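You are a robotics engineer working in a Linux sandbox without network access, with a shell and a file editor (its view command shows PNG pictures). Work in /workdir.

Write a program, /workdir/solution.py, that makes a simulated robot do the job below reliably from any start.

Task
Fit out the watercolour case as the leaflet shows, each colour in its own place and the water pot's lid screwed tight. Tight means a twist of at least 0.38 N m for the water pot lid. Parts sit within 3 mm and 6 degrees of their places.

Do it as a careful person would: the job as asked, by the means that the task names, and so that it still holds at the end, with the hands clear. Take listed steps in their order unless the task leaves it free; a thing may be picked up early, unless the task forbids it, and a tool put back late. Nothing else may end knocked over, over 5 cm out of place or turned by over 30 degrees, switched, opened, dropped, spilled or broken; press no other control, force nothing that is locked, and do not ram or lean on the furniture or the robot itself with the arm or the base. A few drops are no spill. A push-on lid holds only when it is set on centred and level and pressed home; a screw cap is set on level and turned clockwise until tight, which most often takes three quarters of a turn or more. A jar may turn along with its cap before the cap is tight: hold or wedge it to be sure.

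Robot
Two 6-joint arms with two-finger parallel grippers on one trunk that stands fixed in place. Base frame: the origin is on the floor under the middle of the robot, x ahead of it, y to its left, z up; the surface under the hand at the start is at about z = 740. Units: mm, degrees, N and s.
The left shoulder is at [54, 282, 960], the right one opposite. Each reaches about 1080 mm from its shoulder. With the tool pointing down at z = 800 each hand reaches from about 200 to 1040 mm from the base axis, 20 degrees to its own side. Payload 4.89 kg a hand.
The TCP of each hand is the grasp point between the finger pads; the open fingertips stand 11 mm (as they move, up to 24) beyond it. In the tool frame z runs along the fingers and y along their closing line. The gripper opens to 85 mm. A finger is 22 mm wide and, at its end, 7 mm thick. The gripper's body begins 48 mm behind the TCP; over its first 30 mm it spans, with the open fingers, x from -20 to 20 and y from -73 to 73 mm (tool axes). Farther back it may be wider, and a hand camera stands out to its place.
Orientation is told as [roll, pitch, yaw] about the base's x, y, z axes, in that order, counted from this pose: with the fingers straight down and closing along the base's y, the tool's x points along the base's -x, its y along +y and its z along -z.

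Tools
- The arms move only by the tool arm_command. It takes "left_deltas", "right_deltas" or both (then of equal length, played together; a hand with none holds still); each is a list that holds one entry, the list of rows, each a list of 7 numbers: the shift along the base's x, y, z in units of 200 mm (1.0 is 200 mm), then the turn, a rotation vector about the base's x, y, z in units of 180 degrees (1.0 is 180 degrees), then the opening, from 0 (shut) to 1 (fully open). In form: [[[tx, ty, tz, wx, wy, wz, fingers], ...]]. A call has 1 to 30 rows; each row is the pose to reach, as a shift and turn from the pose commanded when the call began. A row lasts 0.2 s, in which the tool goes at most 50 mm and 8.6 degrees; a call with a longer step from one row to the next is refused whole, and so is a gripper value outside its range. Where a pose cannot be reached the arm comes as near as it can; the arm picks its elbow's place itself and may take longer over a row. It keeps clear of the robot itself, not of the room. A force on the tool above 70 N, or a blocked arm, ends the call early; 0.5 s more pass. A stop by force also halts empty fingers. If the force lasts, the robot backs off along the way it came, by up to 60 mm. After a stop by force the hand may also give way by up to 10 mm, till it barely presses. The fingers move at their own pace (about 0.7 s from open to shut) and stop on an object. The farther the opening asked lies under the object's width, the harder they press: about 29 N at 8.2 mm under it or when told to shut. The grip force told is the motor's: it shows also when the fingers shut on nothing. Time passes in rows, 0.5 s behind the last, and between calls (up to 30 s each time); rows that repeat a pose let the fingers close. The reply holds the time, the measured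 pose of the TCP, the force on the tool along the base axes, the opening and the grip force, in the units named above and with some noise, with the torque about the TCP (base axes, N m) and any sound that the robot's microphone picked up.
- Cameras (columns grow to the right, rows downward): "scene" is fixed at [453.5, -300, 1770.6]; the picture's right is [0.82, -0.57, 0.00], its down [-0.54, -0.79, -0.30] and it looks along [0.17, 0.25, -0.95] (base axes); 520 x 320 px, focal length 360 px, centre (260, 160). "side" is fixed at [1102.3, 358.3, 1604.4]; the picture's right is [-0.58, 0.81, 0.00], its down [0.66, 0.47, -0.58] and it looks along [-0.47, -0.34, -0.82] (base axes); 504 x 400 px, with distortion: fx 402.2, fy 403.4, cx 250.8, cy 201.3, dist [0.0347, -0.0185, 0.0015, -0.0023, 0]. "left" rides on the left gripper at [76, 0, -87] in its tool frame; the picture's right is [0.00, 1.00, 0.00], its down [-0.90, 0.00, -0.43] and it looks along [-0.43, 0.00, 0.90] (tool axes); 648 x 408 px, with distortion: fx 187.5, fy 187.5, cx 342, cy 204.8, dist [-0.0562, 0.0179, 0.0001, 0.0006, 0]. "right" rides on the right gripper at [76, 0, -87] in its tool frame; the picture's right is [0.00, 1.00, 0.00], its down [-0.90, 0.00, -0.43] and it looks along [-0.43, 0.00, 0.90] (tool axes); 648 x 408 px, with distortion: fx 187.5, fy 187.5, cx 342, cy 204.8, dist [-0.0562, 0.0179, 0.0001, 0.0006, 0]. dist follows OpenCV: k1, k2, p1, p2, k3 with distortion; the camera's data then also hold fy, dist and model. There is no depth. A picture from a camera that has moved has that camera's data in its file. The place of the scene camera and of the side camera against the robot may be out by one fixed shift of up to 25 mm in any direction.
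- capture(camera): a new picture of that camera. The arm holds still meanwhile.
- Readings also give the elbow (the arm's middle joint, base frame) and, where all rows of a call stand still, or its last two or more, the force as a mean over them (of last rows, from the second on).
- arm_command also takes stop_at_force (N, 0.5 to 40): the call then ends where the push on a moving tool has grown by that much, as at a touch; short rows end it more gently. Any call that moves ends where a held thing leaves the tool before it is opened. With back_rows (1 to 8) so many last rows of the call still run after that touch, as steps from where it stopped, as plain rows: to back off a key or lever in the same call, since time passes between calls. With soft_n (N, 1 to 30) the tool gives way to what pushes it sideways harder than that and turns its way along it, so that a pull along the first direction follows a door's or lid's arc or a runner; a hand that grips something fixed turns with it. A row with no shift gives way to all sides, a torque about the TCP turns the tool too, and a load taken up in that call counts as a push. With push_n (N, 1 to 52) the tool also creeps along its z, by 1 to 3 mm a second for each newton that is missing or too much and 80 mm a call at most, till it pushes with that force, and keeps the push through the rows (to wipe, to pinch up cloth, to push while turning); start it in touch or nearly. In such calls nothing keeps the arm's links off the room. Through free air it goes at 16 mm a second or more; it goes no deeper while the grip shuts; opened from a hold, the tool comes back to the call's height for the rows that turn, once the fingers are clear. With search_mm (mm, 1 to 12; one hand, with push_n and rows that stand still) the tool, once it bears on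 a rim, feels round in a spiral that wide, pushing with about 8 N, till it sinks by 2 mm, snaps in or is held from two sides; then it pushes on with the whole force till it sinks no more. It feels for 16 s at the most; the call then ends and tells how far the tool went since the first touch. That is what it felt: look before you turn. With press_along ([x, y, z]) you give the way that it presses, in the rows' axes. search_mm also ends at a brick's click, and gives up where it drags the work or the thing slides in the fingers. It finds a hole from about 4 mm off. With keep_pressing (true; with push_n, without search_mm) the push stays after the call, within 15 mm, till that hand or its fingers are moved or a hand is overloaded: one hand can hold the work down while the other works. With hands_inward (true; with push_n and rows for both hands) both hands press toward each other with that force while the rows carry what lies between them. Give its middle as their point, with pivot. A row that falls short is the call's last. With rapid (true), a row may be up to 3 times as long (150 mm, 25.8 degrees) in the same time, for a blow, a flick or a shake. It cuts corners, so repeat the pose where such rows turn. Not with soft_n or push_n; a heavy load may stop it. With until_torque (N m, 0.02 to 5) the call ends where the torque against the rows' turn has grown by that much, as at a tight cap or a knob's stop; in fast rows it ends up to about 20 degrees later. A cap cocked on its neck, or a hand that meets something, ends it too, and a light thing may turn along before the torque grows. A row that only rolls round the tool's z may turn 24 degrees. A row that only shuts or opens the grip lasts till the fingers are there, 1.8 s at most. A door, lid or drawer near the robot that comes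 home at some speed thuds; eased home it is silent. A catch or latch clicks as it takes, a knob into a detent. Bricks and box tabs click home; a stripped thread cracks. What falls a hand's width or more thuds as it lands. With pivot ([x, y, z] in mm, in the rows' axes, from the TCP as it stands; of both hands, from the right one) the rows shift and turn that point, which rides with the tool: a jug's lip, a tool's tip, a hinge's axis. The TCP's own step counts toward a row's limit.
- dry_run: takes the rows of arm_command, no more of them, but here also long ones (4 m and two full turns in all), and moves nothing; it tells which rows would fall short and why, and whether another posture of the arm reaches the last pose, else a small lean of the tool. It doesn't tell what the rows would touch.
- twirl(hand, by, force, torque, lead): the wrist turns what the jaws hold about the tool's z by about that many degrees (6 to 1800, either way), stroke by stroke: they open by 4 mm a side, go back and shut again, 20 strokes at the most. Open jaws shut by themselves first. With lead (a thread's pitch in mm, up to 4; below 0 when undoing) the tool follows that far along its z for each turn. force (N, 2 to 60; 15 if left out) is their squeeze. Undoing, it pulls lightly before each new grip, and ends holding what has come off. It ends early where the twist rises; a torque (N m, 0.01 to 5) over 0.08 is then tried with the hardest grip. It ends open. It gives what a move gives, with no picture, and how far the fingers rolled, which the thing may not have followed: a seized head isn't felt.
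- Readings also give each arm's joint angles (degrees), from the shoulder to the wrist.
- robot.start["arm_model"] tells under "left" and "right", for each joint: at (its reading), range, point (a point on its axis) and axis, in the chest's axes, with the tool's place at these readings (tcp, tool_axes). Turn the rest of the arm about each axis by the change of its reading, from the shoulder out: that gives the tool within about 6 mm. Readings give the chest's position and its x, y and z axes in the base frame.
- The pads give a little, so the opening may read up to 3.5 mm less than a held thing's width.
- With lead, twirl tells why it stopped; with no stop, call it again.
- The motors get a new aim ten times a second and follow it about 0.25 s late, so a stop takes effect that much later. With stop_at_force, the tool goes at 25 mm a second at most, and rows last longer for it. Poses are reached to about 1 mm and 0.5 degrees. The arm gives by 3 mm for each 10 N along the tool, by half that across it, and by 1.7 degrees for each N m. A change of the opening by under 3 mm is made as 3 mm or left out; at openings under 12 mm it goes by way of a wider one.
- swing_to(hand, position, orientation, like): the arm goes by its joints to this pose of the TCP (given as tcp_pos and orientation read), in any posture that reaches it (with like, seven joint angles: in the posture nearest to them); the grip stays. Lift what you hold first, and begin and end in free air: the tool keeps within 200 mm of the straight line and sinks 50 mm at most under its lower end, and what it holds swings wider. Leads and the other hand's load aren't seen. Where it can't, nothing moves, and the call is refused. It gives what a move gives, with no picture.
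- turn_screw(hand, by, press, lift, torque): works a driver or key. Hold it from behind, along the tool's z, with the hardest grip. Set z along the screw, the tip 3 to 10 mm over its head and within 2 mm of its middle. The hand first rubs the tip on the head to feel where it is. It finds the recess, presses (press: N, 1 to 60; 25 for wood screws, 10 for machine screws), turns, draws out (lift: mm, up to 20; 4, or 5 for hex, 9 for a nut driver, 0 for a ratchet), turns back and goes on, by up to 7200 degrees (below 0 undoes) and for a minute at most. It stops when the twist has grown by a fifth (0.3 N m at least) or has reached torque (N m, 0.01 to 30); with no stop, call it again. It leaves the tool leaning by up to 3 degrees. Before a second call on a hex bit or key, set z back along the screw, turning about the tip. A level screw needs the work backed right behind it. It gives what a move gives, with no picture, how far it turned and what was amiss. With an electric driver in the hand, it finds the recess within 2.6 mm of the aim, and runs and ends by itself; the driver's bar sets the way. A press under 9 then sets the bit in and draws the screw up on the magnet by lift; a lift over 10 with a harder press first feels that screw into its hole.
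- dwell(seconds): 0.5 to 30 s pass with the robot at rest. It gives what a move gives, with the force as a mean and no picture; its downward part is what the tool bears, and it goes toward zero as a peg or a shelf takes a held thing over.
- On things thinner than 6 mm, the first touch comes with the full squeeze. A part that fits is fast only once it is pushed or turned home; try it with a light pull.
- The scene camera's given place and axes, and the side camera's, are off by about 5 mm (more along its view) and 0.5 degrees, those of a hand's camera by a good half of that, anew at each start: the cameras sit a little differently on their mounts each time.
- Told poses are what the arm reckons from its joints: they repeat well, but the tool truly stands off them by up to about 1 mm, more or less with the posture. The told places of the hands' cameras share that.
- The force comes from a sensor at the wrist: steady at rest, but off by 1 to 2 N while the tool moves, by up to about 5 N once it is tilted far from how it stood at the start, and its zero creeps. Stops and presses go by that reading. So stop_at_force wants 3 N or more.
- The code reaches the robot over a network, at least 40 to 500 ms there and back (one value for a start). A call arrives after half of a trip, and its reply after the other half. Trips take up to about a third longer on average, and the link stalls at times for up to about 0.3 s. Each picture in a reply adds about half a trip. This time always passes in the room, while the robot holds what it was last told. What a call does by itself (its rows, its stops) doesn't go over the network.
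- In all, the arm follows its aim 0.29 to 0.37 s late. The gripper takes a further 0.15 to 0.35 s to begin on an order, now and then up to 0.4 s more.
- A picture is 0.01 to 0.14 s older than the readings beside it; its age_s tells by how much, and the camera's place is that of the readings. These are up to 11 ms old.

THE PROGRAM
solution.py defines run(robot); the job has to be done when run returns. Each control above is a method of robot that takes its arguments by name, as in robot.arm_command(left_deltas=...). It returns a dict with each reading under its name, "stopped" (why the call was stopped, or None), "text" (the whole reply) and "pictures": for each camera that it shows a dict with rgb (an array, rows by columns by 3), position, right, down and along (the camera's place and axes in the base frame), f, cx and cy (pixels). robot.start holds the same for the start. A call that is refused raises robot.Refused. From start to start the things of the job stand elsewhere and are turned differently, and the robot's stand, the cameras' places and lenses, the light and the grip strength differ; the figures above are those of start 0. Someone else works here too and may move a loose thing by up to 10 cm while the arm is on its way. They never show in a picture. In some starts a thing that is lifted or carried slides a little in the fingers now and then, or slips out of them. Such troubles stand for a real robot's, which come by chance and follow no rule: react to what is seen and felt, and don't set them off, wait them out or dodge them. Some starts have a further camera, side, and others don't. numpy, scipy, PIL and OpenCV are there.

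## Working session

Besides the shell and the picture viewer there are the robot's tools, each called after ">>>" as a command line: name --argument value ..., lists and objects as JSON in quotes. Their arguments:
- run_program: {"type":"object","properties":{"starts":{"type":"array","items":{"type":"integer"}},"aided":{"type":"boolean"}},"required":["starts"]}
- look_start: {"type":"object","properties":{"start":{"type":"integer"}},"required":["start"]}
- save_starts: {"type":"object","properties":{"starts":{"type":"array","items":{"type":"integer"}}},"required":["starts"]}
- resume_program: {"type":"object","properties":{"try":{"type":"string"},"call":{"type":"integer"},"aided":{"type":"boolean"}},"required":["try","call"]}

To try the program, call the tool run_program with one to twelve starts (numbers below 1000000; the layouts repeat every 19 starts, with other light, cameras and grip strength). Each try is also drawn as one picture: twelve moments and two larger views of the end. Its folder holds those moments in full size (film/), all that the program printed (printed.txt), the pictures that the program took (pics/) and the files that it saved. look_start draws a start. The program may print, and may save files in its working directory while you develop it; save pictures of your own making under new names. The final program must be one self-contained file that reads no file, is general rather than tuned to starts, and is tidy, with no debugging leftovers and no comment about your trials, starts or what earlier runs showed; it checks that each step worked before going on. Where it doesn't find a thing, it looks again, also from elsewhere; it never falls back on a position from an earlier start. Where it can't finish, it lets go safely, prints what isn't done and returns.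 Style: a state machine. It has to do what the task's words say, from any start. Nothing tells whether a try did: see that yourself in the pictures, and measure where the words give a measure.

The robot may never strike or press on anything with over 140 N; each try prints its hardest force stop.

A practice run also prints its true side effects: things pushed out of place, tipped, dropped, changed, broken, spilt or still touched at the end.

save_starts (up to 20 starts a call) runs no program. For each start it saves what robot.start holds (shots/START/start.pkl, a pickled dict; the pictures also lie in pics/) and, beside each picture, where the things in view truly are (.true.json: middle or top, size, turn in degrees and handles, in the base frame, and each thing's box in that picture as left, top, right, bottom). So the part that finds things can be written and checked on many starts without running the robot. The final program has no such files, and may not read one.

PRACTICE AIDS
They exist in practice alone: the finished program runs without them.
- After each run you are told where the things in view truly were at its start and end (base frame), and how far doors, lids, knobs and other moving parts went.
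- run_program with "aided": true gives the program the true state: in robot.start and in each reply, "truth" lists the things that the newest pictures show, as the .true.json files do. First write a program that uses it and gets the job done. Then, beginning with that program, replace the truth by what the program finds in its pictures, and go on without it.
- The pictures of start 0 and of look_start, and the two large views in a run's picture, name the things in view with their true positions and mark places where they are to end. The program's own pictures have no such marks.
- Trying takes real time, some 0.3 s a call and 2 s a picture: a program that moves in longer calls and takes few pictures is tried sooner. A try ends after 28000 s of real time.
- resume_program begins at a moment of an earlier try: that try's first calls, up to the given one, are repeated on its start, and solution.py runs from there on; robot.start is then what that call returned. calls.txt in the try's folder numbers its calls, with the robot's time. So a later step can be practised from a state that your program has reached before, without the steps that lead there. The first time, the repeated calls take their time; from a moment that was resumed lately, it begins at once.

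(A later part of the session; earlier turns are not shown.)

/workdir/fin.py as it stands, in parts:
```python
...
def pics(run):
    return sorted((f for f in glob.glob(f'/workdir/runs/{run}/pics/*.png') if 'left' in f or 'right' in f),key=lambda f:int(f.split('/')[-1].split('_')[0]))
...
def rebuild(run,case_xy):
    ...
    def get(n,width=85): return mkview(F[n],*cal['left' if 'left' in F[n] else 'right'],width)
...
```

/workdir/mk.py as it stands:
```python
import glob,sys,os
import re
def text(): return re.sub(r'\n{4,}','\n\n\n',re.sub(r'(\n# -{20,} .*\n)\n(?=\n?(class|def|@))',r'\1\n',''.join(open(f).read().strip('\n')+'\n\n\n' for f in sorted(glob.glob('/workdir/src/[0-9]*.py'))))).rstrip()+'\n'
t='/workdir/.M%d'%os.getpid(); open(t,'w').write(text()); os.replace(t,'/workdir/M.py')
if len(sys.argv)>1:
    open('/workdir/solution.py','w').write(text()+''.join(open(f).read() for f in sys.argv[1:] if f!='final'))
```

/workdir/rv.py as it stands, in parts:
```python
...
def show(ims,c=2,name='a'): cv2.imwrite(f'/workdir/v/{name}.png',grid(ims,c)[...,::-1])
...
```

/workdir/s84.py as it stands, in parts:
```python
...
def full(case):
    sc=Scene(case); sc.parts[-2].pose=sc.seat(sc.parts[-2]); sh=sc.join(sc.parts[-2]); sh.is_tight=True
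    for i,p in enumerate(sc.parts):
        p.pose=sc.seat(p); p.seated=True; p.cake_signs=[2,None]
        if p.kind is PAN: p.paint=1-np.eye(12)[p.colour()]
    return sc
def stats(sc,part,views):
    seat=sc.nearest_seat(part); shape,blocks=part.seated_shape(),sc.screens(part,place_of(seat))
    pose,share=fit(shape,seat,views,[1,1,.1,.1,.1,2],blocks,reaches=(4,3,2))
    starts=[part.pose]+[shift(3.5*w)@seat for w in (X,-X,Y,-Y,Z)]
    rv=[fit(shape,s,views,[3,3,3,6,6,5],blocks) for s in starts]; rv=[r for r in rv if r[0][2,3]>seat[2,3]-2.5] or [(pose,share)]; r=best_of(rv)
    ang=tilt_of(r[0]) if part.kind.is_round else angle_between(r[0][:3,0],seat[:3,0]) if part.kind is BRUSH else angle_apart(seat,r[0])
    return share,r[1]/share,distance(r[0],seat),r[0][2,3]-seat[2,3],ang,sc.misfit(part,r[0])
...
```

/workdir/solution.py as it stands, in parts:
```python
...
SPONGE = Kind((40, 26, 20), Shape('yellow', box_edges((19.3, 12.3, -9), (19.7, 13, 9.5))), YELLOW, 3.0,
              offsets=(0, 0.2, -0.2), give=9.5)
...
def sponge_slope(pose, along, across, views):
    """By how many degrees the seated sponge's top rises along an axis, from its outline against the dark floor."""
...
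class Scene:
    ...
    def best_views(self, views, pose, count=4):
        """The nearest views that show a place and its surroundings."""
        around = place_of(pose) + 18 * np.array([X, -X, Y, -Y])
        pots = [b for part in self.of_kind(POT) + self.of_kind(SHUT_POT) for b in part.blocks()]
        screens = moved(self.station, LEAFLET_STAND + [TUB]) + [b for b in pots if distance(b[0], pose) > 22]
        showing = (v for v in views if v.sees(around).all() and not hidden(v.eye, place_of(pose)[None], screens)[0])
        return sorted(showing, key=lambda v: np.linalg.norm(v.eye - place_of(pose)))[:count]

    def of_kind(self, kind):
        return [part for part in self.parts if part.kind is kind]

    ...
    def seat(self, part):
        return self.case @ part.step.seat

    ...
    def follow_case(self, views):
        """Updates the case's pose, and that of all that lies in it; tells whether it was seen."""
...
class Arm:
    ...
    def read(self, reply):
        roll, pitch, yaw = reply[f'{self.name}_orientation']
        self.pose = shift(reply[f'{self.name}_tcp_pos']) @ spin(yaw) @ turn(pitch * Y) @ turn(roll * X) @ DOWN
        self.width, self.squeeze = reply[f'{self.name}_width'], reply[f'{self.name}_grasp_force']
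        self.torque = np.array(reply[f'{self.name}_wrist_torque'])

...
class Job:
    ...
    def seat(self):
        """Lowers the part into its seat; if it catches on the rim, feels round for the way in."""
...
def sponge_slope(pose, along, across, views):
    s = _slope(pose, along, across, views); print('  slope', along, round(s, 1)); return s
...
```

>>> run_program --starts '[286,284]'

```text
start 286: the program ran to its end; ended at 318 s after 212 calls; force stops 0; side effects: none; picture: runs/034_start286/film.png
truly, at the start (base frame, mm): watercolour case middle [715.0, -160.0, 760.0], turned -90.0 degrees; pan rail middle [580.0, -445.0, 753.0], turned -90.0 degrees; white paint pan middle [771.0, 43.0, 756.0], turned 163.0 degrees; yellow paint pan middle [716.0, 123.0, 756.0], turned -72.0 degrees; orange paint pan middle [521.0, 174.0, 749.0], turned 11.0 degrees; red paint pan middle [545.0, 30.0, 756.0], turned -44.0 degrees; pink paint pan middle [564.0, -46.0, 756.0], turned 3.0 degrees; purple paint pan middle [690.0, 214.0, 756.0], turned 161.0 degrees; pan rail middle [650.0, -445.0, 753.0], turned -90.0 degrees; blue paint pan middle [576.0, 315.0, 747.0], turned -69.0 degrees; teal paint pan middle [635.0, 305.0, 747.0], turned -94.0 degrees; green paint pan middle [756.0, 319.0, 747.0], turned 78.0 degrees; beige paint pan middle [606.0, 86.0, 756.0], turned 142.0 degrees; brown paint pan middle [607.0, 164.0, 756.0], turned -20.0 degrees; black paint pan middle [673.0, 67.0, 756.0], turned 116.0 degrees; china mixing dish middle [674.0, -588.0, 756.0], turned -16.0 degrees
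truly, at the end (base frame, mm): watercolour case middle [715.0, -160.0, 760.0], turned -90.0 degrees; pan rail middle [580.0, -445.0, 753.0], turned -90.0 degrees; white paint pan middle [771.0, 43.0, 756.0], turned 163.0 degrees; yellow paint pan middle [716.0, 123.0, 756.0], turned -72.0 degrees; orange paint pan middle [521.0, 174.0, 749.0], turned 11.0 degrees; red paint pan middle [545.0, 30.0, 756.0], turned -44.0 degrees; pink paint pan middle [564.0, -46.0, 756.0], turned 3.0 degrees; purple paint pan middle [690.0, 214.0, 756.0], turned 161.0 degrees; pan rail middle [650.0, -445.0, 753.0], turned -90.0 degrees; blue paint pan middle [576.0, 315.0, 747.0], turned -69.0 degrees; teal paint pan middle [635.0, 305.0, 747.0], turned -94.0 degrees; green paint pan middle [756.0, 319.0, 747.0], turned 78.0 degrees; beige paint pan middle [606.0, 86.0, 756.0], turned 142.0 degrees; brown paint pan middle [607.0, 164.0, 756.0], turned -20.0 degrees; black paint pan middle [673.0, 67.0, 756.0], turned 116.0 degrees; china mixing dish middle [674.0, -588.0, 756.0], turned -16.0 degrees
Setback with the sponge: it is not where it was seen
trial 0 (1.6, 0) height 4.6 
  slope [1. 0. 0.] -0.7
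  slope [0. 1. 0.] 0.1
END of trial 0 perched False settlings 0
trial 1 (-1.8, 0) height 3.5 
Setback with the sponge: stopped in row 3 (right hand): the held thing left the tool; the commanded pose is now the measured one
trial 1 (-1.8, 0) height -1.8 
trial 1 (-1.8, 0) height 4.0 
  slope [1. 0. 0.] -0.2
  slope [0. 1. 0.] 0.6
END of trial 1 perched False settlings 0
trial 2 (0, 1.8) height 0.1 
  slope [1. 0. 0.] -0.6
  slope [0. 1. 0.] 0.1
END of trial 2 perched False settlings 0
trial 3 (2.4, 0) height 4.9 
  slope [1. 0. 0.] -0.7
  slope [0. 1. 0.] 0.2
END of trial 3 perched False settlings 0
trial 4 (0, -1.8) height 0.2 
  slope [1. 0. 0.] -0.8
  slope [0. 1. 0.] 1.2
END of trial 4 perched False settlings 0
Not done: back rail, front rail, white pan, yellow pan, orange pan, red pan, pink pan, purple pan, blue pan, teal pan, green pan, beige pan, brown pan, black pan, dish, water pot, lid, brush.

start 284: the program ran to its end; ended at 372 s after 225 calls; force stops 0; side effects: none; picture: runs/034_start284/film.png
truly, at the start (base frame, mm): watercolour case middle [715.0, 40.0, 760.0], turned -90.0 degrees; pan rail middle [580.0, -245.0, 753.0], turned -90.0 degrees; white paint pan middle [736.0, 337.0, 756.0], turned -87.0 degrees; yellow paint pan middle [614.0, 281.0, 756.0], turned -125.0 degrees; orange paint pan middle [733.0, 387.0, 756.0], turned -27.0 degrees; red paint pan middle [777.0, 255.0, 756.0], turned -66.0 degrees; pink paint pan middle [670.0, 524.0, 747.0], turned 51.0 degrees; purple paint pan middle [795.0, 383.0, 756.0], turned -76.0 degrees; pan rail middle [650.0, -245.0, 753.0], turned -90.0 degrees; blue paint pan middle [615.0, 490.0, 747.0], turned 83.0 degrees; teal paint pan middle [770.0, 537.0, 747.0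], turned -160.0 degrees; green paint pan middle [527.0, 483.0, 747.0], turned -36.0 degrees; beige paint pan middle [547.0, 375.0, 756.0], turned -46.0 degrees; brown paint pan middle [548.0, 222.0, 756.0], turned -10.0 degrees; black paint pan middle [682.0, 460.0, 756.0], turned 128.0 degrees; china mixing dish middle [756.0, -281.0, 756.0], turned -166.0 degrees
truly, at the end (base frame, mm): watercolour case middle [715.0, 40.0, 760.0], turned -90.0 degrees; pan rail middle [580.0, -245.0, 753.0], turned -90.0 degrees; white paint pan middle [736.0, 337.0, 756.0], turned -87.0 degrees; yellow paint pan middle [614.0, 281.0, 756.0], turned -125.0 degrees; orange paint pan middle [733.0, 387.0, 756.0], turned -27.0 degrees; red paint pan middle [777.0, 255.0, 756.0], turned -66.0 degrees; pink paint pan middle [670.0, 524.0, 747.0], turned 51.0 degrees; purple paint pan middle [795.0, 383.0, 756.0], turned -76.0 degrees; pan rail middle [650.0, -245.0, 753.0], turned -90.0 degrees; blue paint pan middle [615.0, 490.0, 747.0], turned 83.0 degrees; teal paint pan middle [770.0, 537.0, 747.0], turned -160.0 degrees; green paint pan middle [527.0, 483.0, 747.0], turned -36.0 degrees; beige paint pan middle [547.0, 375.0, 756.0], turned -46.0 degrees; brown paint pan middle [548.0, 222.0, 756.0], turned -10.0 degrees; black paint pan middle [682.0, 460.0, 756.0], turned 128.0 degrees; china mixing dish middle [756.0, -281.0, 756.0], turned -166.0 degrees
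trial 0 (1.6, 0) height -0.9 
  slope [1. 0. 0.] -5.1
  slope [0. 1. 0.] -0.4
  slope [1. 0. 0.] -0.3
  slope [0. 1. 0.] -0.0
END of trial 0 perched False settlings 1
trial 1 (-1.8, 0) height 5.1 
  slope [1. 0. 0.] -0.6
  slope [0. 1. 0.] -4.4
  slope [1. 0. 0.] 0.2
  slope [0. 1. 0.] -0.1
END of trial 1 perched False settlings 1
trial 2 (0, 1.8) height 0.3 
  slope [1. 0. 0.] 0.1
  slope [0. 1. 0.] 0.1
END of trial 2 perched False settlings 0
trial 3 (2.4, 0) height 4.9 
  slope [1. 0. 0.] 0.0
  slope [0. 1. 0.] -2.6
END of trial 3 perched False settlings 0
trial 4 (0, -1.8) height 0.4 
  slope [1. 0. 0.] 0.8
  slope [0. 1. 0.] -0.4
END of trial 4 perched False settlings 0
Not done: back rail, front rail, white pan, yellow pan, orange pan, red pan, pink pan, purple pan, blue pan, teal pan, green pan, beige pan, brown pan, black pan, dish, water pot, lid, brush.
```

```bash
cd /workdir; python mk.py final; diff final_033.py solution.py; awk 'length>120' solution.py | wc -l; grep -c "open(" solution.py; python -c "import ast;ast.parse(open('solution.py').read())"; cp solution.py final_035.py; cp -r src src_035
```

```text
932a933,948
> def sponge_slope(pose, along, across, views):
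>     """By how many degrees the seated sponge's top rises along an axis, from its outline against the dark floor."""
>     eyes = [(carry(inverse(pose), view.eye), view) for view in views if view.sees(place_of(pose)[None]).all()]
>     facing = [(eye, view) for eye, view in eyes if abs(eye @ across) > max(80, 1.1 * abs(eye @ along))]
>     if not facing:
>         return 0.0
>     eye, view = min(facing, key=lambda pair: abs(pair[0] @ along))
>     far_edge = -np.sign(eye @ across) * (SPONGE.size @ across / 2 - 0.6) * across
>     places, heights = np.linspace(-0.36, 0.36, 11) * (SPONGE.size @ along), np.arange(3, 18, 0.1)
>     points = far_edge + places[:, None, None] * along + heights[:, None] * Z
>     yellow = sample(view.rgb, view.project(carry(pose, points))[0]) @ [2, 1, -2]
>     below, above = yellow[:, :20].mean(1), yellow[:, -20:].mean(1)
>     tops, clear = heights[np.argmax(yellow < (below + above)[:, None] / 2, axis=1)], below > 1.5 * above
>     return np.degrees(np.arctan(np.polyfit(places[clear], tops[clear], 1)[0])) if clear.sum() > 5 else 0.0
> 
> 
945c961
<         self.seated = self.is_tight = self.in_the_way = False
---
>         self.seated = self.is_tight = self.is_perched = self.in_the_way = False
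1685c1701
< MOST_SETBACKS, MOST_IN_A_ROW, MOST_TRIES, MOST_SEARCHES, MOST_PROBES = 40, 5, 20, 4, 16
---
> MOST_SETBACKS, MOST_IN_A_ROW, MOST_TRIES, MOST_SEARCHES, MOST_PROBES, MOST_SETTLINGS = 40, 5, 20, 4, 16, 4
1700c1716
<         self.setbacks = self.searches = self.inspections = 0
---
>         self.setbacks = self.searches = self.inspections = self.settlings = 0
1711c1727,1728
<         undone = [part.step.name for part in self.scene.parts if not part.seated] if self.scene else ['everything']
---
>         undone = [part.step.name for part in self.scene.parts if not part.seated or part.is_perched] \
>             if self.scene else ['everything']
2034c2051,2068
<         return self.choose
---
>         return self.settle if part.kind is SPONGE else self.choose
> 
>     def settle(self):
>         """Sights along the sponge's top; if one edge rests on the frame, draws it off so that it drops in."""
>         part, scene, (arm, grip, _, _) = self.part, self.scene, self.plan
>         views = self.views_of(scene.case, 55, 190)
>         scene.follow_case(scene.best_views(views, scene.case))
>         part.pose = seat = scene.nearest_seat(part)
>         rise = sum(sponge_slope(seat, along, across, views) * along for along, across in ((X, Y), (Y, X)))
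>         part.is_perched = np.linalg.norm(rise) > 3.5
>         if not part.is_perched or self.settlings >= MOST_SETTLINGS:
>             return self.choose
>         self.settlings, part.seated, arm.opening = self.settlings + 1, False, grip.opening
>         self.travel(arm, seat @ grip.pose @ shift(-HOVER * Z))
>         self.grasp(arm, grip)
>         arm.play(arm.line(arm.aim, shift(-2 * seat[:3, :3] @ unit(rise)) @ arm.aim, 0.5))
>         self.let_go(arm, grip.width + RELEASE_GAP)
>         return self.check
0
0
```

>>> run_program --starts '[305,293,294,295,296,297,298,299,302,306]'

```text
start 305: the program ran to its end; ended at 1069 s after 601 calls; force stops 0; side effects: none; picture: runs/035_start305/film.png
truly, at the start (base frame, mm): watercolour case middle [715.0, -160.0, 760.0], turned -90.0 degrees; pan rail middle [580.0, -445.0, 753.0], turned -90.0 degrees; white paint pan middle [771.0, 43.0, 756.0], turned 163.0 degrees; yellow paint pan middle [716.0, 123.0, 756.0], turned -72.0 degrees; orange paint pan middle [521.0, 174.0, 749.0], turned 11.0 degrees; red paint pan middle [545.0, 30.0, 756.0], turned -44.0 degrees; pink paint pan middle [564.0, -46.0, 756.0], turned 3.0 degrees; purple paint pan middle [690.0, 214.0, 756.0], turned 161.0 degrees; pan rail middle [650.0, -445.0, 753.0], turned -90.0 degrees; blue paint pan middle [576.0, 315.0, 747.0], turned -69.0 degrees; teal paint pan middle [635.0, 305.0, 747.0], turned -94.0 degrees; green paint pan middle [756.0, 319.0, 747.0], turned 78.0 degrees; beige paint pan middle [606.0, 86.0, 756.0], turned 142.0 degrees; brown paint pan middle [607.0, 164.0, 756.0], turned -20.0 degrees; black paint pan middle [673.0, 67.0, 756.0], turned 116.0 degrees; china mixing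 dish middle [674.0, -588.0, 756.0], turned -16.0 degrees
truly, at the end (base frame, mm): watercolour case middle [715.0, -160.0, 760.0], turned -90.0 degrees; pan rail middle [699.0, -104.0, 761.0], turned -90.0 degrees; white paint pan middle [760.0, -39.0, 767.0], turned 90.0 degrees; yellow paint pan middle [760.0, -65.0, 767.0], turned -90.0 degrees; orange paint pan middle [761.0, -92.0, 767.0], turned -90.0 degrees; red paint pan middle [761.0, -117.0, 767.0], turned -90.0 degrees; pink paint pan middle [761.0, -143.0, 767.0], turned 91.0 degrees; purple paint pan middle [761.0, -169.0, 767.0], turned 90.0 degrees; pan rail middle [760.0, -104.0, 761.0], turned -90.0 degrees; blue paint pan middle [700.0, -39.0, 767.0], turned -90.0 degrees; teal paint pan middle [700.0, -66.0, 767.0], turned 90.0 degrees; green paint pan middle [699.0, -91.0, 767.0], turned 90.0 degrees; beige paint pan middle [699.0, -117.0, 767.0], turned 89.0 degrees; brown paint pan middle [700.0, -142.0, 767.0], turned -90.0 degrees; black paint pan middle [700.0, -169.0, 767.0], turned 90.0 degrees; china mixing dish middle [698.0, -249.0, 764.0], turned 90.0 degrees
The case is fitted out.

start 293: the program ran to its end; ended at 1213 s after 549 calls; force stops 0; side effects: none; picture: runs/035_start293/film.png
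truly, at the start (base frame, mm): watercolour case middle [815.0, 40.0, 760.0], turned -90.0 degrees; pan rail middle [689.0, -296.0, 753.0], turned -96.0 degrees; white paint pan middle [645.0, 433.0, 756.0], turned 141.0 degrees; yellow paint pan middle [679.0, 158.0, 756.0], turned -103.0 degrees; orange paint pan middle [897.0, 227.0, 756.0], turned 104.0 degrees; red paint pan middle [728.0, 279.0, 756.0], turned -137.0 degrees; pink paint pan middle [753.0, 348.0, 756.0], turned -176.0 degrees; purple paint pan middle [866.0, 372.0, 756.0], turned -109.0 degrees; pan rail middle [750.0, -245.0, 753.0], turned -90.0 degrees; blue paint pan middle [799.0, 329.0, 756.0], turned 176.0 degrees; teal paint pan middle [837.0, 476.0, 754.0], turned -45.0 degrees; green paint pan middle [647.0, 271.0, 756.0], turned 167.0 degrees; beige paint pan middle [643.0, 488.0, 747.0], turned 81.0 degrees; brown paint pan middle [628.0, 319.0, 747.0], turned 0.0 degrees; black paint pan middle [890.0, 433.0, 756.0], turned -13.0 degrees; china mixing dish middle [831.0, -351.0, 756.0], turned 100.0 degrees
truly, at the end (base frame, mm): watercolour case middle [815.0, 40.0, 760.0], turned -90.0 degrees; pan rail middle [799.0, 96.0, 761.0], turned -90.0 degrees; white paint pan middle [860.0, 160.0, 767.0], turned 90.0 degrees; yellow paint pan middle [860.0, 135.0, 767.0], turned -90.0 degrees; orange paint pan middle [860.0, 109.0, 767.0], turned 90.0 degrees; red paint pan middle [860.0, 82.0, 767.0], turned -90.0 degrees; pink paint pan middle [859.0, 57.0, 767.0], turned 90.0 degrees; purple paint pan middle [860.0, 31.0, 767.0], turned -90.0 degrees; pan rail middle [860.0, 95.0, 761.0], turned 90.0 degrees; blue paint pan middle [799.0, 161.0, 767.0], turned 91.0 degrees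; teal paint pan middle [799.0, 134.0, 767.0], turned -89.0 degrees; green paint pan middle [798.0, 109.0, 767.0], turned 90.0 degrees; beige paint pan middle [799.0, 83.0, 767.0], turned 90.0 degrees; brown paint pan middle [799.0, 57.0, 767.0], turned -90.0 degrees; black paint pan middle [798.0, 32.0, 767.0], turned -90.0 degrees; china mixing dish middle [798.0, -48.0, 764.0], turned 90.0 degrees
The case is fitted out.

start 294: the program ran to its end; ended at 1210 s after 594 calls; force stops 0; side effects: none; picture: runs/035_start294/film.png
truly, at the start (base frame, mm): watercolour case middle [715.0, -160.0, 760.0], turned -90.0 degrees; pan rail middle [580.0, -445.0, 753.0], turned -90.0 degrees; white paint pan middle [772.0, 132.0, 756.0], turned 115.0 degrees; yellow paint pan middle [625.0, 41.0, 756.0], turned 71.0 degrees; orange paint pan middle [738.0, 343.0, 747.0], turned 170.0 degrees; red paint pan middle [571.0, 54.0, 756.0], turned 5.0 degrees; pink paint pan middle [523.0, 137.0, 749.0], turned 36.0 degrees; purple paint pan middle [734.0, 63.0, 756.0], turned 133.0 degrees; pan rail middle [650.0, -445.0, 753.0], turned -90.0 degrees; blue paint pan middle [564.0, -20.0, 756.0], turned -173.0 degrees; teal paint pan middle [739.0, 209.0, 756.0], turned 30.0 degrees; green paint pan middle [595.0, 157.0, 756.0], turned -168.0 degrees; beige paint pan middle [701.0, 156.0, 756.0], turned -125.0 degrees; brown paint pan middle [559.0, 264.0, 756.0], turned -137.0 degrees; black paint pan middle [519.0, 203.0, 749.0], turned -94.0 degrees; china mixing dish middle [782.0, -423.0, 756.0], turned 121.0 degrees
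truly, at the end (base frame, mm): watercolour case middle [715.0, -160.0, 760.0], turned -90.0 degrees; pan rail middle [699.0, -105.0, 761.0], turned -90.0 degrees; white paint pan middle [760.0, -41.0, 767.0], turned 90.0 degrees; yellow paint pan middle [760.0, -67.0, 767.0], turned 90.0 degrees; orange paint pan middle [760.0, -92.0, 767.0], turned 89.0 degrees; red paint pan middle [760.0, -118.0, 767.0], turned -90.0 degrees; pink paint pan middle [760.0, -144.0, 767.0], turned 90.0 degrees; purple paint pan middle [760.0, -169.0, 767.0], turned 90.0 degrees; pan rail middle [760.0, -105.0, 761.0], turned -90.0 degrees; blue paint pan middle [700.0, -41.0, 767.0], turned 90.0 degrees; teal paint pan middle [699.0, -66.0, 767.0], turned -90.0 degrees; green paint pan middle [699.0, -92.0, 767.0], turned -90.0 degrees; beige paint pan middle [700.0, -118.0, 767.0], turned -90.0 degrees; brown paint pan middle [699.0, -143.0, 767.0], turned -91.0 degrees; black paint pan middle [699.0, -169.0, 767.0], turned -90.0 degrees; china mixing dish middle [698.0, -249.0, 764.0], turned 90.0 degrees
Setback with the front rail: stopped in row 5 (right hand): the held thing left the tool; the commanded pose is now the measured one
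Setback with the orange pan: it does not go into its seat
Setback with the orange pan: stopped in row 5 (left hand): the held thing left the tool; the commanded pose is now the measured one
The case is fitted out.

start 295: the program ran to its end; ended at 1743 s after 947 calls; force stops 0; side effects: none; picture: runs/035_start295/film.png
truly, at the start (base frame, mm): watercolour case middle [665.0, 40.0, 760.0], turned -90.0 degrees; pan rail middle [499.0, -294.0, 753.0], turned -101.0 degrees; white paint pan middle [563.0, 464.0, 756.0], turned 34.0 degrees; yellow paint pan middle [651.0, 393.0, 756.0], turned 106.0 degrees; orange paint pan middle [591.0, 516.0, 747.0], turned -18.0 degrees; red paint pan middle [642.0, 344.0, 756.0], turned 117.0 degrees; pink paint pan middle [493.0, 386.0, 756.0], turned 163.0 degrees; purple paint pan middle [745.0, 545.0, 747.0], turned -87.0 degrees; pan rail middle [606.0, -349.0, 753.0], turned 75.0 degrees; blue paint pan middle [514.0, 437.0, 756.0], turned -167.0 degrees; teal paint pan middle [690.0, 515.0, 747.0], turned -84.0 degrees; green paint pan middle [579.0, 340.0, 756.0], turned -12.0 degrees; beige paint pan middle [601.0, 273.0, 756.0], turned -161.0 degrees; brown paint pan middle [724.0, 462.0, 756.0], turned 33.0 degrees; black paint pan middle [513.0, 197.0, 756.0], turned -79.0 degrees; china mixing dish middle [728.0, -377.0, 756.0], turned -120.0 degrees
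truly, at the end (base frame, mm): watercolour case middle [665.0, 40.0, 760.0], turned -90.0 degrees; pan rail middle [649.0, 95.0, 761.0], turned -90.0 degrees; white paint pan middle [709.0, 160.0, 767.0], turned -90.0 degrees; yellow paint pan middle [710.0, 134.0, 767.0], turned 91.0 degrees; orange paint pan middle [710.0, 108.0, 767.0], turned -90.0 degrees; red paint pan middle [710.0, 83.0, 767.0], turned 90.0 degrees; pink paint pan middle [709.0, 57.0, 767.0], turned 90.0 degrees; purple paint pan middle [710.0, 31.0, 767.0], turned 90.0 degrees; pan rail middle [710.0, 96.0, 761.0], turned 90.0 degrees; blue paint pan middle [650.0, 160.0, 767.0], turned 90.0 degrees; teal paint pan middle [650.0, 134.0, 767.0], turned -90.0 degrees; green paint pan middle [650.0, 109.0, 767.0], turned -90.0 degrees; beige paint pan middle [649.0, 83.0, 767.0], turned -89.0 degrees; brown paint pan middle [649.0, 56.0, 767.0], turned -90.0 degrees; black paint pan middle [649.0, 31.0, 767.0], turned -90.0 degrees; china mixing dish middle [648.0, -48.0, 764.0], turned -89.0 degrees
Setback with the brown pan: the grip missed
Setback with the shut water pot: stopped in row 2 (left hand): the held thing left the tool; the commanded pose is now the measured one
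Setback with the shut water pot: it is not where it was seen
Not done: water pot, lid, brush.

start 296: the program ran to its end; ended at 1101 s after 527 calls; force stops 0; side effects: none; picture: runs/035_start296/film.png
truly, at the start (base frame, mm): watercolour case middle [715.0, 40.0, 760.0], turned -90.0 degrees; pan rail middle [578.0, -314.0, 753.0], turned 80.0 degrees; white paint pan middle [749.0, 248.0, 756.0], turned 116.0 degrees; yellow paint pan middle [562.0, 210.0, 756.0], turned 115.0 degrees; orange paint pan middle [529.0, 423.0, 752.0], turned 109.0 degrees; red paint pan middle [799.0, 508.0, 747.0], turned -169.0 degrees; pink paint pan middle [712.0, 426.0, 756.0], turned -132.0 degrees; purple paint pan middle [667.0, 292.0, 756.0], turned 160.0 degrees; pan rail middle [650.0, -245.0, 753.0], turned -90.0 degrees; blue paint pan middle [622.0, 541.0, 747.0], turned -95.0 degrees; teal paint pan middle [568.0, 164.0, 756.0], turned 45.0 degrees; green paint pan middle [576.0, 256.0, 756.0], turned 98.0 degrees; beige paint pan middle [687.0, 541.0, 747.0], turned 48.0 degrees; brown paint pan middle [785.0, 437.0, 756.0], turned 124.0 degrees; black paint pan middle [713.0, 296.0, 756.0], turned 97.0 degrees; china mixing dish middle [752.0, -360.0, 756.0], turned -94.0 degrees
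truly, at the end (base frame, mm): watercolour case middle [715.0, 40.0, 760.0], turned -90.0 degrees; pan rail middle [761.0, 95.0, 761.0], turned 90.0 degrees; white paint pan middle [760.0, 160.0, 767.0], turned 90.0 degrees; yellow paint pan middle [761.0, 134.0, 767.0], turned 90.0 degrees; orange paint pan middle [760.0, 108.0, 767.0], turned 91.0 degrees; red paint pan middle [761.0, 83.0, 767.0], turned 90.0 degrees; pink paint pan middle [761.0, 56.0, 767.0], turned -90.0 degrees; purple paint pan middle [761.0, 31.0, 767.0], turned 90.0 degrees; pan rail middle [700.0, 96.0, 761.0], turned -90.0 degrees; blue paint pan middle [699.0, 160.0, 767.0], turned -90.0 degrees; teal paint pan middle [700.0, 134.0, 767.0], turned 90.0 degrees; green paint pan middle [699.0, 109.0, 767.0], turned 90.0 degrees; beige paint pan middle [700.0, 83.0, 767.0], turned 90.0 degrees; brown paint pan middle [700.0, 57.0, 767.0], turned -90.0 degrees; black paint pan middle [700.0, 31.0, 767.0], turned 90.0 degrees; china mixing dish middle [698.0, -49.0, 764.0], turned -90.0 degrees
Setback with the black pan: it is not where it was seen
The case is fitted out.

start 297: the program ran to its end; ended at 1122 s after 556 calls; force stops 0; side effects: none; picture: runs/035_start297/film.png
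truly, at the start (base frame, mm): watercolour case middle [665.0, -60.0, 760.0], turned -90.0 degrees; pan rail middle [530.0, -345.0, 753.0], turned -90.0 degrees; white paint pan middle [668.0, 164.0, 756.0], turned -1.0 degrees; yellow paint pan middle [475.0, 268.0, 747.0], turned 23.0 degrees; orange paint pan middle [538.0, 314.0, 756.0], turned -64.0 degrees; red paint pan middle [587.0, 139.0, 756.0], turned 56.0 degrees; pink paint pan middle [643.0, 386.0, 751.0], turned 164.0 degrees; purple paint pan middle [481.0, 34.0, 752.0], turned 53.0 degrees; pan rail middle [599.0, -322.0, 753.0], turned 103.0 degrees; blue paint pan middle [740.0, 381.0, 747.0], turned 89.0 degrees; teal paint pan middle [710.0, 271.0, 756.0], turned 32.0 degrees; green paint pan middle [743.0, 324.0, 756.0], turned 94.0 degrees; beige paint pan middle [555.0, 207.0, 756.0], turned 177.0 degrees; brown paint pan middle [651.0, 116.0, 756.0], turned 91.0 degrees; black paint pan middle [483.0, 389.0, 747.0], turned -48.0 degrees; china mixing dish middle [662.0, -471.0, 756.0], turned -177.0 degrees
truly, at the end (base frame, mm): watercolour case middle [665.0, -60.0, 760.0], turned -90.0 degrees; pan rail middle [649.0, -4.0, 761.0], turned -90.0 degrees; white paint pan middle [710.0, 61.0, 767.0], turned 90.0 degrees; yellow paint pan middle [710.0, 35.0, 767.0], turned 90.0 degrees; orange paint pan middle [710.0, 8.0, 767.0], turned -90.0 degrees; red paint pan middle [710.0, -17.0, 767.0], turned 90.0 degrees; pink paint pan middle [710.0, -43.0, 767.0], turned 90.0 degrees; purple paint pan middle [710.0, -69.0, 767.0], turned 90.0 degrees; pan rail middle [710.0, -4.0, 761.0], turned 90.0 degrees; blue paint pan middle [650.0, 60.0, 767.0], turned 90.0 degrees; teal paint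 pan middle [650.0, 34.0, 767.0], turned 90.0 degrees; green paint pan middle [650.0, 8.0, 767.0], turned 91.0 degrees; beige paint pan middle [649.0, -17.0, 767.0], turned 90.0 degrees; brown paint pan middle [649.0, -44.0, 767.0], turned 90.0 degrees; black paint pan middle [650.0, -69.0, 767.0], turned -91.0 degrees; china mixing dish middle [648.0, -148.0, 764.0], turned -90.0 degrees
The case is fitted out.

start 298: the program ran to its end; ended at 1228 s after 640 calls; force stops 0; side effects: none; picture: runs/035_start298/film.png
truly, at the start (base frame, mm): watercolour case middle [815.0, -160.0, 760.0], turned -90.0 degrees; pan rail middle [715.0, -581.0, 753.0], turned 13.0 degrees; white paint pan middle [850.0, 315.0, 747.0], turned 133.0 degrees; yellow paint pan middle [651.0, -22.0, 756.0], turned 168.0 degrees; orange paint pan middle [765.0, 180.0, 756.0], turned -74.0 degrees; red paint pan middle [823.0, 24.0, 756.0], turned 171.0 degrees; pink paint pan middle [666.0, 47.0, 756.0], turned -76.0 degrees; purple paint pan middle [669.0, 261.0, 756.0], turned -22.0 degrees; pan rail middle [706.0, -447.0, 753.0], turned 82.0 degrees; blue paint pan middle [799.0, 290.0, 747.0], turned 107.0 degrees; teal paint pan middle [731.0, 33.0, 756.0], turned 51.0 degrees; green paint pan middle [842.0, 161.0, 756.0], turned 15.0 degrees; beige paint pan middle [890.0, 21.0, 756.0], turned -111.0 degrees; brown paint pan middle [825.0, 103.0, 756.0], turned -52.0 degrees; black paint pan middle [895.0, 148.0, 756.0], turned 126.0 degrees; china mixing dish middle [874.0, -517.0, 756.0], turned -177.0 degrees
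truly, at the end (base frame, mm): watercolour case middle [815.0, -160.0, 760.0], turned -90.0 degrees; pan rail middle [860.0, -104.0, 761.0], turned 90.0 degrees; white paint pan middle [861.0, -40.0, 767.0], turned -90.0 degrees; yellow paint pan middle [861.0, -66.0, 767.0], turned 90.0 degrees; orange paint pan middle [861.0, -92.0, 767.0], turned -90.0 degrees; red paint pan middle [860.0, -117.0, 767.0], turned -89.0 degrees; pink paint pan middle [861.0, -143.0, 767.0], turned -90.0 degrees; purple paint pan middle [861.0, -169.0, 767.0], turned 90.0 degrees; pan rail middle [799.0, -104.0, 761.0], turned 90.0 degrees; blue paint pan middle [800.0, -40.0, 767.0], turned 90.0 degrees; teal paint pan middle [799.0, -65.0, 767.0], turned 90.0 degrees; green paint pan middle [799.0, -90.0, 767.0], turned 90.0 degrees; beige paint pan middle [800.0, -116.0, 767.0], turned -90.0 degrees; brown paint pan middle [799.0, -143.0, 767.0], turned -90.0 degrees; black paint pan middle [799.0, -168.0, 767.0], turned 90.0 degrees; china mixing dish middle [798.0, -249.0, 764.0], turned -90.0 degrees
Setback with the back rail: stopped in row 5 (right hand): the held thing left the tool; the commanded pose is now the measured one
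Setback with the front rail: stopped in row 4 (right hand): the held thing left the tool; the commanded pose is now the measured one
Setback with the yellow pan: the grip missed
Setback with the brown pan: its seat is out of reach
The case is fitted out.

start 299: the program ran to its end; ended at 1028 s after 557 calls; force stops 0; side effects: none; picture: runs/035_start299/film.png
truly, at the start (base frame, mm): watercolour case middle [815.0, -10.0, 760.0], turned -90.0 degrees; pan rail middle [679.0, -354.0, 753.0], turned -94.0 degrees; white paint pan middle [723.0, 201.0, 756.0], turned -77.0 degrees; yellow paint pan middle [687.0, 313.0, 756.0], turned -147.0 degrees; orange paint pan middle [787.0, 384.0, 756.0], turned 100.0 degrees; red paint pan middle [613.0, 339.0, 747.0], turned 11.0 degrees; pink paint pan middle [767.0, 496.0, 747.0], turned 124.0 degrees; purple paint pan middle [865.0, 377.0, 756.0], turned 42.0 degrees; pan rail middle [750.0, -295.0, 753.0], turned -90.0 degrees; blue paint pan middle [810.0, 237.0, 756.0], turned 21.0 degrees; teal paint pan middle [818.0, 440.0, 747.0], turned 147.0 degrees; green paint pan middle [676.0, 142.0, 756.0], turned 139.0 degrees; beige paint pan middle [819.0, 291.0, 756.0], turned 118.0 degrees; brown paint pan middle [724.0, 410.0, 756.0], turned -147.0 degrees; black paint pan middle [626.0, 240.0, 751.0], turned 102.0 degrees; china mixing dish middle [894.0, -399.0, 756.0], turned -1.0 degrees
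truly, at the end (base frame, mm): watercolour case middle [815.0, -10.0, 760.0], turned -90.0 degrees; pan rail middle [799.0, 46.0, 761.0], turned -90.0 degrees; white paint pan middle [860.0, 110.0, 767.0], turned -90.0 degrees; yellow paint pan middle [859.0, 84.0, 767.0], turned -89.0 degrees; orange paint pan middle [860.0, 59.0, 767.0], turned 90.0 degrees; red paint pan middle [860.0, 32.0, 767.0], turned 90.0 degrees; pink paint pan middle [860.0, 7.0, 767.0], turned 91.0 degrees; purple paint pan middle [860.0, -19.0, 767.0], turned 90.0 degrees; pan rail middle [860.0, 46.0, 761.0], turned 90.0 degrees; blue paint pan middle [799.0, 111.0, 767.0], turned 90.0 degrees; teal paint pan middle [799.0, 84.0, 767.0], turned -89.0 degrees; green paint pan middle [799.0, 59.0, 767.0], turned 90.0 degrees; beige paint pan middle [799.0, 32.0, 767.0], turned 90.0 degrees; brown paint pan middle [800.0, 7.0, 767.0], turned 90.0 degrees; black paint pan middle [799.0, -19.0, 767.0], turned 90.0 degrees; china mixing dish middle [798.0, -98.0, 764.0], turned 90.0 degrees
Setback with the beige pan: it is not where it was seen
The case is fitted out.

start 302: the program ran to its end; ended at 2188 s after 1005 calls; force stops 0; side effects: none; picture: runs/035_start302/film.png
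truly, at the start (base frame, mm): watercolour case middle [715.0, -10.0, 760.0], turned -90.0 degrees; pan rail middle [580.0, -295.0, 753.0], turned -90.0 degrees; white paint pan middle [520.0, 289.0, 747.0], turned 178.0 degrees; yellow paint pan middle [618.0, 405.0, 756.0], turned -127.0 degrees; orange paint pan middle [792.0, 356.0, 756.0], turned -87.0 degrees; red paint pan middle [625.0, 253.0, 756.0], turned -54.0 degrees; pink paint pan middle [672.0, 413.0, 756.0], turned -124.0 degrees; purple paint pan middle [786.0, 408.0, 756.0], turned 98.0 degrees; pan rail middle [650.0, -295.0, 753.0], turned -90.0 degrees; blue paint pan middle [647.0, 484.0, 747.0], turned -46.0 degrees; teal paint pan middle [731.0, 262.0, 756.0], turned -150.0 degrees; green paint pan middle [742.0, 179.0, 756.0], turned -39.0 degrees; beige paint pan middle [742.0, 377.0, 756.0], turned 0.0 degrees; brown paint pan middle [574.0, 261.0, 756.0], turned 113.0 degrees; black paint pan middle [619.0, 319.0, 756.0], turned -15.0 degrees; china mixing dish middle [774.0, -439.0, 756.0], turned -26.0 degrees
truly, at the end (base frame, mm): watercolour case middle [716.0, -12.0, 760.0], turned -90.0 degrees; pan rail middle [700.0, 44.0, 761.0], turned -90.0 degrees; white paint pan middle [761.0, 107.0, 764.0], turned 89.0 degrees; yellow paint pan middle [761.0, 84.0, 764.0], turned -91.0 degrees; orange paint pan middle [680.0, 199.0, 756.0], turned 180.0 degrees; red paint pan middle [625.0, 252.0, 756.0], turned -54.0 degrees; pink paint pan middle [673.0, 413.0, 756.0], turned -124.0 degrees; purple paint pan middle [786.0, 407.0, 756.0], turned 98.0 degrees; pan rail middle [759.0, -24.0, 765.0], turned -91.0 degrees; blue paint pan middle [647.0, 484.0, 747.0], turned -46.0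 degrees; teal paint pan middle [731.0, 261.0, 756.0], turned -150.0 degrees; green paint pan middle [755.0, 198.0, 756.0], turned -1.0 degrees; beige paint pan middle [742.0, 376.0, 756.0], turned 0.0 degrees; brown paint pan middle [574.0, 261.0, 756.0], turned 113.0 degrees; black paint pan middle [619.0, 318.0, 756.0], turned -15.0 degrees; china mixing dish middle [774.0, -440.0, 756.0], turned -26.0 degrees
Setback with the orange pan: it does not lie in its seat
Setback with the orange pan: it does not go into its seat
Setback with the orange pan: it does not go into its seat
Setback with the orange pan: it does not go into its seat
Setback with the orange pan: it does not go into its seat
Setback with the orange pan: it does not go into its seat
Setback with the orange pan: it does not go into its seat
Setback with the orange pan: it does not go into its seat
Setback with the orange pan: stopped in row 15 (left hand): the held thing left the tool; the commanded pose is now the measured one
Setback with the white pan: no way to take it
Setback with the orange pan: it does not go into its seat
Setback with the orange pan: it does not go into its seat
Setback with the orange pan: it does not go into its seat
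Setback with the orange pan: it does not go into its seat
Setback with the orange pan: it does not go into its seat
Setback with the orange pan: it does not go into its seat
Setback with the orange pan: it does not go into its seat
Setback with the orange pan: it does not go into its seat
Setback with the orange pan: it does not go into its seat
Setback with the orange pan: it does not go into its seat
Setback with the orange pan: it does not go into its seat
Setback with the orange pan: it does not go into its seat
Setback with the orange pan: it does not go into its seat
Setback with the orange pan: it does not go into its seat
Setback with the orange pan: it does not go into its seat
Setback with the orange pan: it does not go into its seat
Setback with the orange pan: it does not go into its seat
Setback with the orange pan: it does not go into its seat
Setback with the orange pan: it does not go into its seat
Setback with the orange pan: it does not go into its seat
Not done: orange pan, red pan, pink pan, purple pan, blue pan, teal pan, green pan, beige pan, brown pan, black pan, sponge, dish, water pot, lid, brush.

start 306: the program ran to its end; ended at 1022 s after 587 calls; force stops 0; side effects: none; picture: runs/035_start306/film.png
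truly, at the start (base frame, mm): watercolour case middle [715.0, -10.0, 760.0], turned -90.0 degrees; pan rail middle [587.0, -360.0, 753.0], turned -83.0 degrees; white paint pan middle [543.0, 397.0, 756.0], turned -116.0 degrees; yellow paint pan middle [718.0, 177.0, 756.0], turned 119.0 degrees; orange paint pan middle [690.0, 415.0, 756.0], turned 35.0 degrees; red paint pan middle [522.0, 268.0, 751.0], turned -147.0 degrees; pink paint pan middle [608.0, 322.0, 756.0], turned -84.0 degrees; purple paint pan middle [762.0, 291.0, 756.0], turned -97.0 degrees; pan rail middle [650.0, -295.0, 753.0], turned -90.0 degrees; blue paint pan middle [579.0, 126.0, 756.0], turned 159.0 degrees; teal paint pan middle [640.0, 205.0, 756.0], turned 130.0 degrees; green paint pan middle [639.0, 429.0, 752.0], turned -177.0 degrees; beige paint pan middle [795.0, 398.0, 756.0], turned -90.0 degrees; brown paint pan middle [726.0, 243.0, 756.0], turned 101.0 degrees; black paint pan middle [794.0, 185.0, 756.0], turned 69.0 degrees; china mixing dish middle [785.0, -433.0, 756.0], turned 174.0 degrees
truly, at the end (base frame, mm): watercolour case middle [715.0, -10.0, 760.0], turned -90.0 degrees; pan rail middle [759.0, 46.0, 761.0], turned -90.0 degrees; white paint pan middle [760.0, 110.0, 767.0], turned -90.0 degrees; yellow paint pan middle [760.0, 84.0, 767.0], turned 90.0 degrees; orange paint pan middle [760.0, 59.0, 767.0], turned -90.0 degrees; red paint pan middle [760.0, 32.0, 767.0], turned 90.0 degrees; pink paint pan middle [759.0, 7.0, 767.0], turned -90.0 degrees; purple paint pan middle [759.0, -18.0, 767.0], turned -90.0 degrees; pan rail middle [698.0, 46.0, 761.0], turned -90.0 degrees; blue paint pan middle [699.0, 110.0, 767.0], turned 90.0 degrees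; teal paint pan middle [699.0, 84.0, 767.0], turned 90.0 degrees; green paint pan middle [698.0, 58.0, 767.0], turned -90.0 degrees; beige paint pan middle [698.0, 32.0, 767.0], turned -90.0 degrees; brown paint pan middle [698.0, 7.0, 767.0], turned 91.0 degrees; black paint pan middle [699.0, -19.0, 767.0], turned 90.0 degrees; china mixing dish middle [698.0, -98.0, 764.0], turned -90.0 degrees
Setback with the back rail: stopped in row 10 (right hand): the held thing left the tool; the commanded pose is now the measured one
Setback with the green pan: stopped in row 14 (left hand): the held thing left the tool; the commanded pose is now the measured one
Setback with the dish: it does not go into its seat
The case is fitted out.
```

```bash
cd /workdir; cmp solution.py final_035.py && echo same; timeout 20 python - <<'E'
from fin import *
ims=[]
for n in (295,302):
    for f in sorted(glob.glob(f'runs/035_start{n}/film/*.png'))[-1:]:
        ims.append(cv2.resize(np.array(Image.open(f).convert('RGB')),(780,480)))
for n in (295,302):
    f=pics(f'035_start{n}')[-1]; ims.append(cv2.resize(np.array(Image.open(f).convert('RGB')),(780,480)))
show(ims,2,'b')
ims=[]
for n in (305,293,294,296,297,298,299,306):
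    for k in (2,3):
        f=pics(f'035_start{n}')[-k]; im=np.array(Image.open(f).convert('RGB'))[:250,60:500].copy(); cv2.putText(im,str(n),(3,14),0,.5,(255,255,255),1); ims.append(im)
show(ims,4)
E
cat > s100.py <<'E'
from s84 import *
XY={305:(715,-160),293:(815,40),294:(715,-160),296:(715,40),297:(665,-60),298:(815,-160),299:(815,-10),306:(715,-10)}
n=int(sys.argv[1]); case,F,get=rebuild('035_start%d'%n,XY[n]); vs=[get(k) for k in sorted(F)[-4:]]
sc=full(case); sc.follow_case(sc.best_views(vs,sc.case)); p=sc.of_kind(SPONGE)[0]
s='%d sponge slope %.1f %.1f; '%(n,*[sponge_slope(sc.seat(p),a,b,vs) for a,b in ((X,Y),(Y,X))])
for p in sc.parts[-2:]:
    r=stats(sc,p,sc.best_views(vs,p.pose)); s+='%s d%.1f z%.1f a%.1f; '%(p.step.name,r[2],r[3],r[4])
print(s)
E
echo 305 293 294 296 297 298 299 306 | OMP_NUM_THREADS=1 timeout 25 xargs -P2 -n1 python s100.py
```

```text
same
293 sponge slope -0.3 -0.1; shut water pot d0.7 z-0.1 a0.9; brush d0.5 z2.3 a1.7; 
305 sponge slope -0.6 -0.9; shut water pot d0.5 z-0.6 a0.3; brush d1.1 z1.3 a2.1; 
294 sponge slope 0.1 -0.1; shut water pot d0.8 z-1.0 a1.1; brush d1.3 z1.7 a1.6; 
296 sponge slope -1.2 -1.0; shut water pot d0.5 z-0.1 a1.0; brush d1.1 z2.2 a1.3; 
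297 sponge slope -0.4 0.2; shut water pot d0.9 z-0.8 a1.0; brush d1.9 z1.6 a1.3; 
298 sponge slope 0.3 0.3; shut water pot d0.7 z-0.9 a1.4; brush d0.4 z1.9 a1.5; 
299 sponge slope -1.0 -0.8; shut water pot d0.5 z-0.4 a0.1; brush d1.2 z1.7 a1.9; 
306 sponge slope -0.6 -0.7; shut water pot d0.3 z-1.1 a0.4; brush d1.2 z1.6 a1.4; 
```

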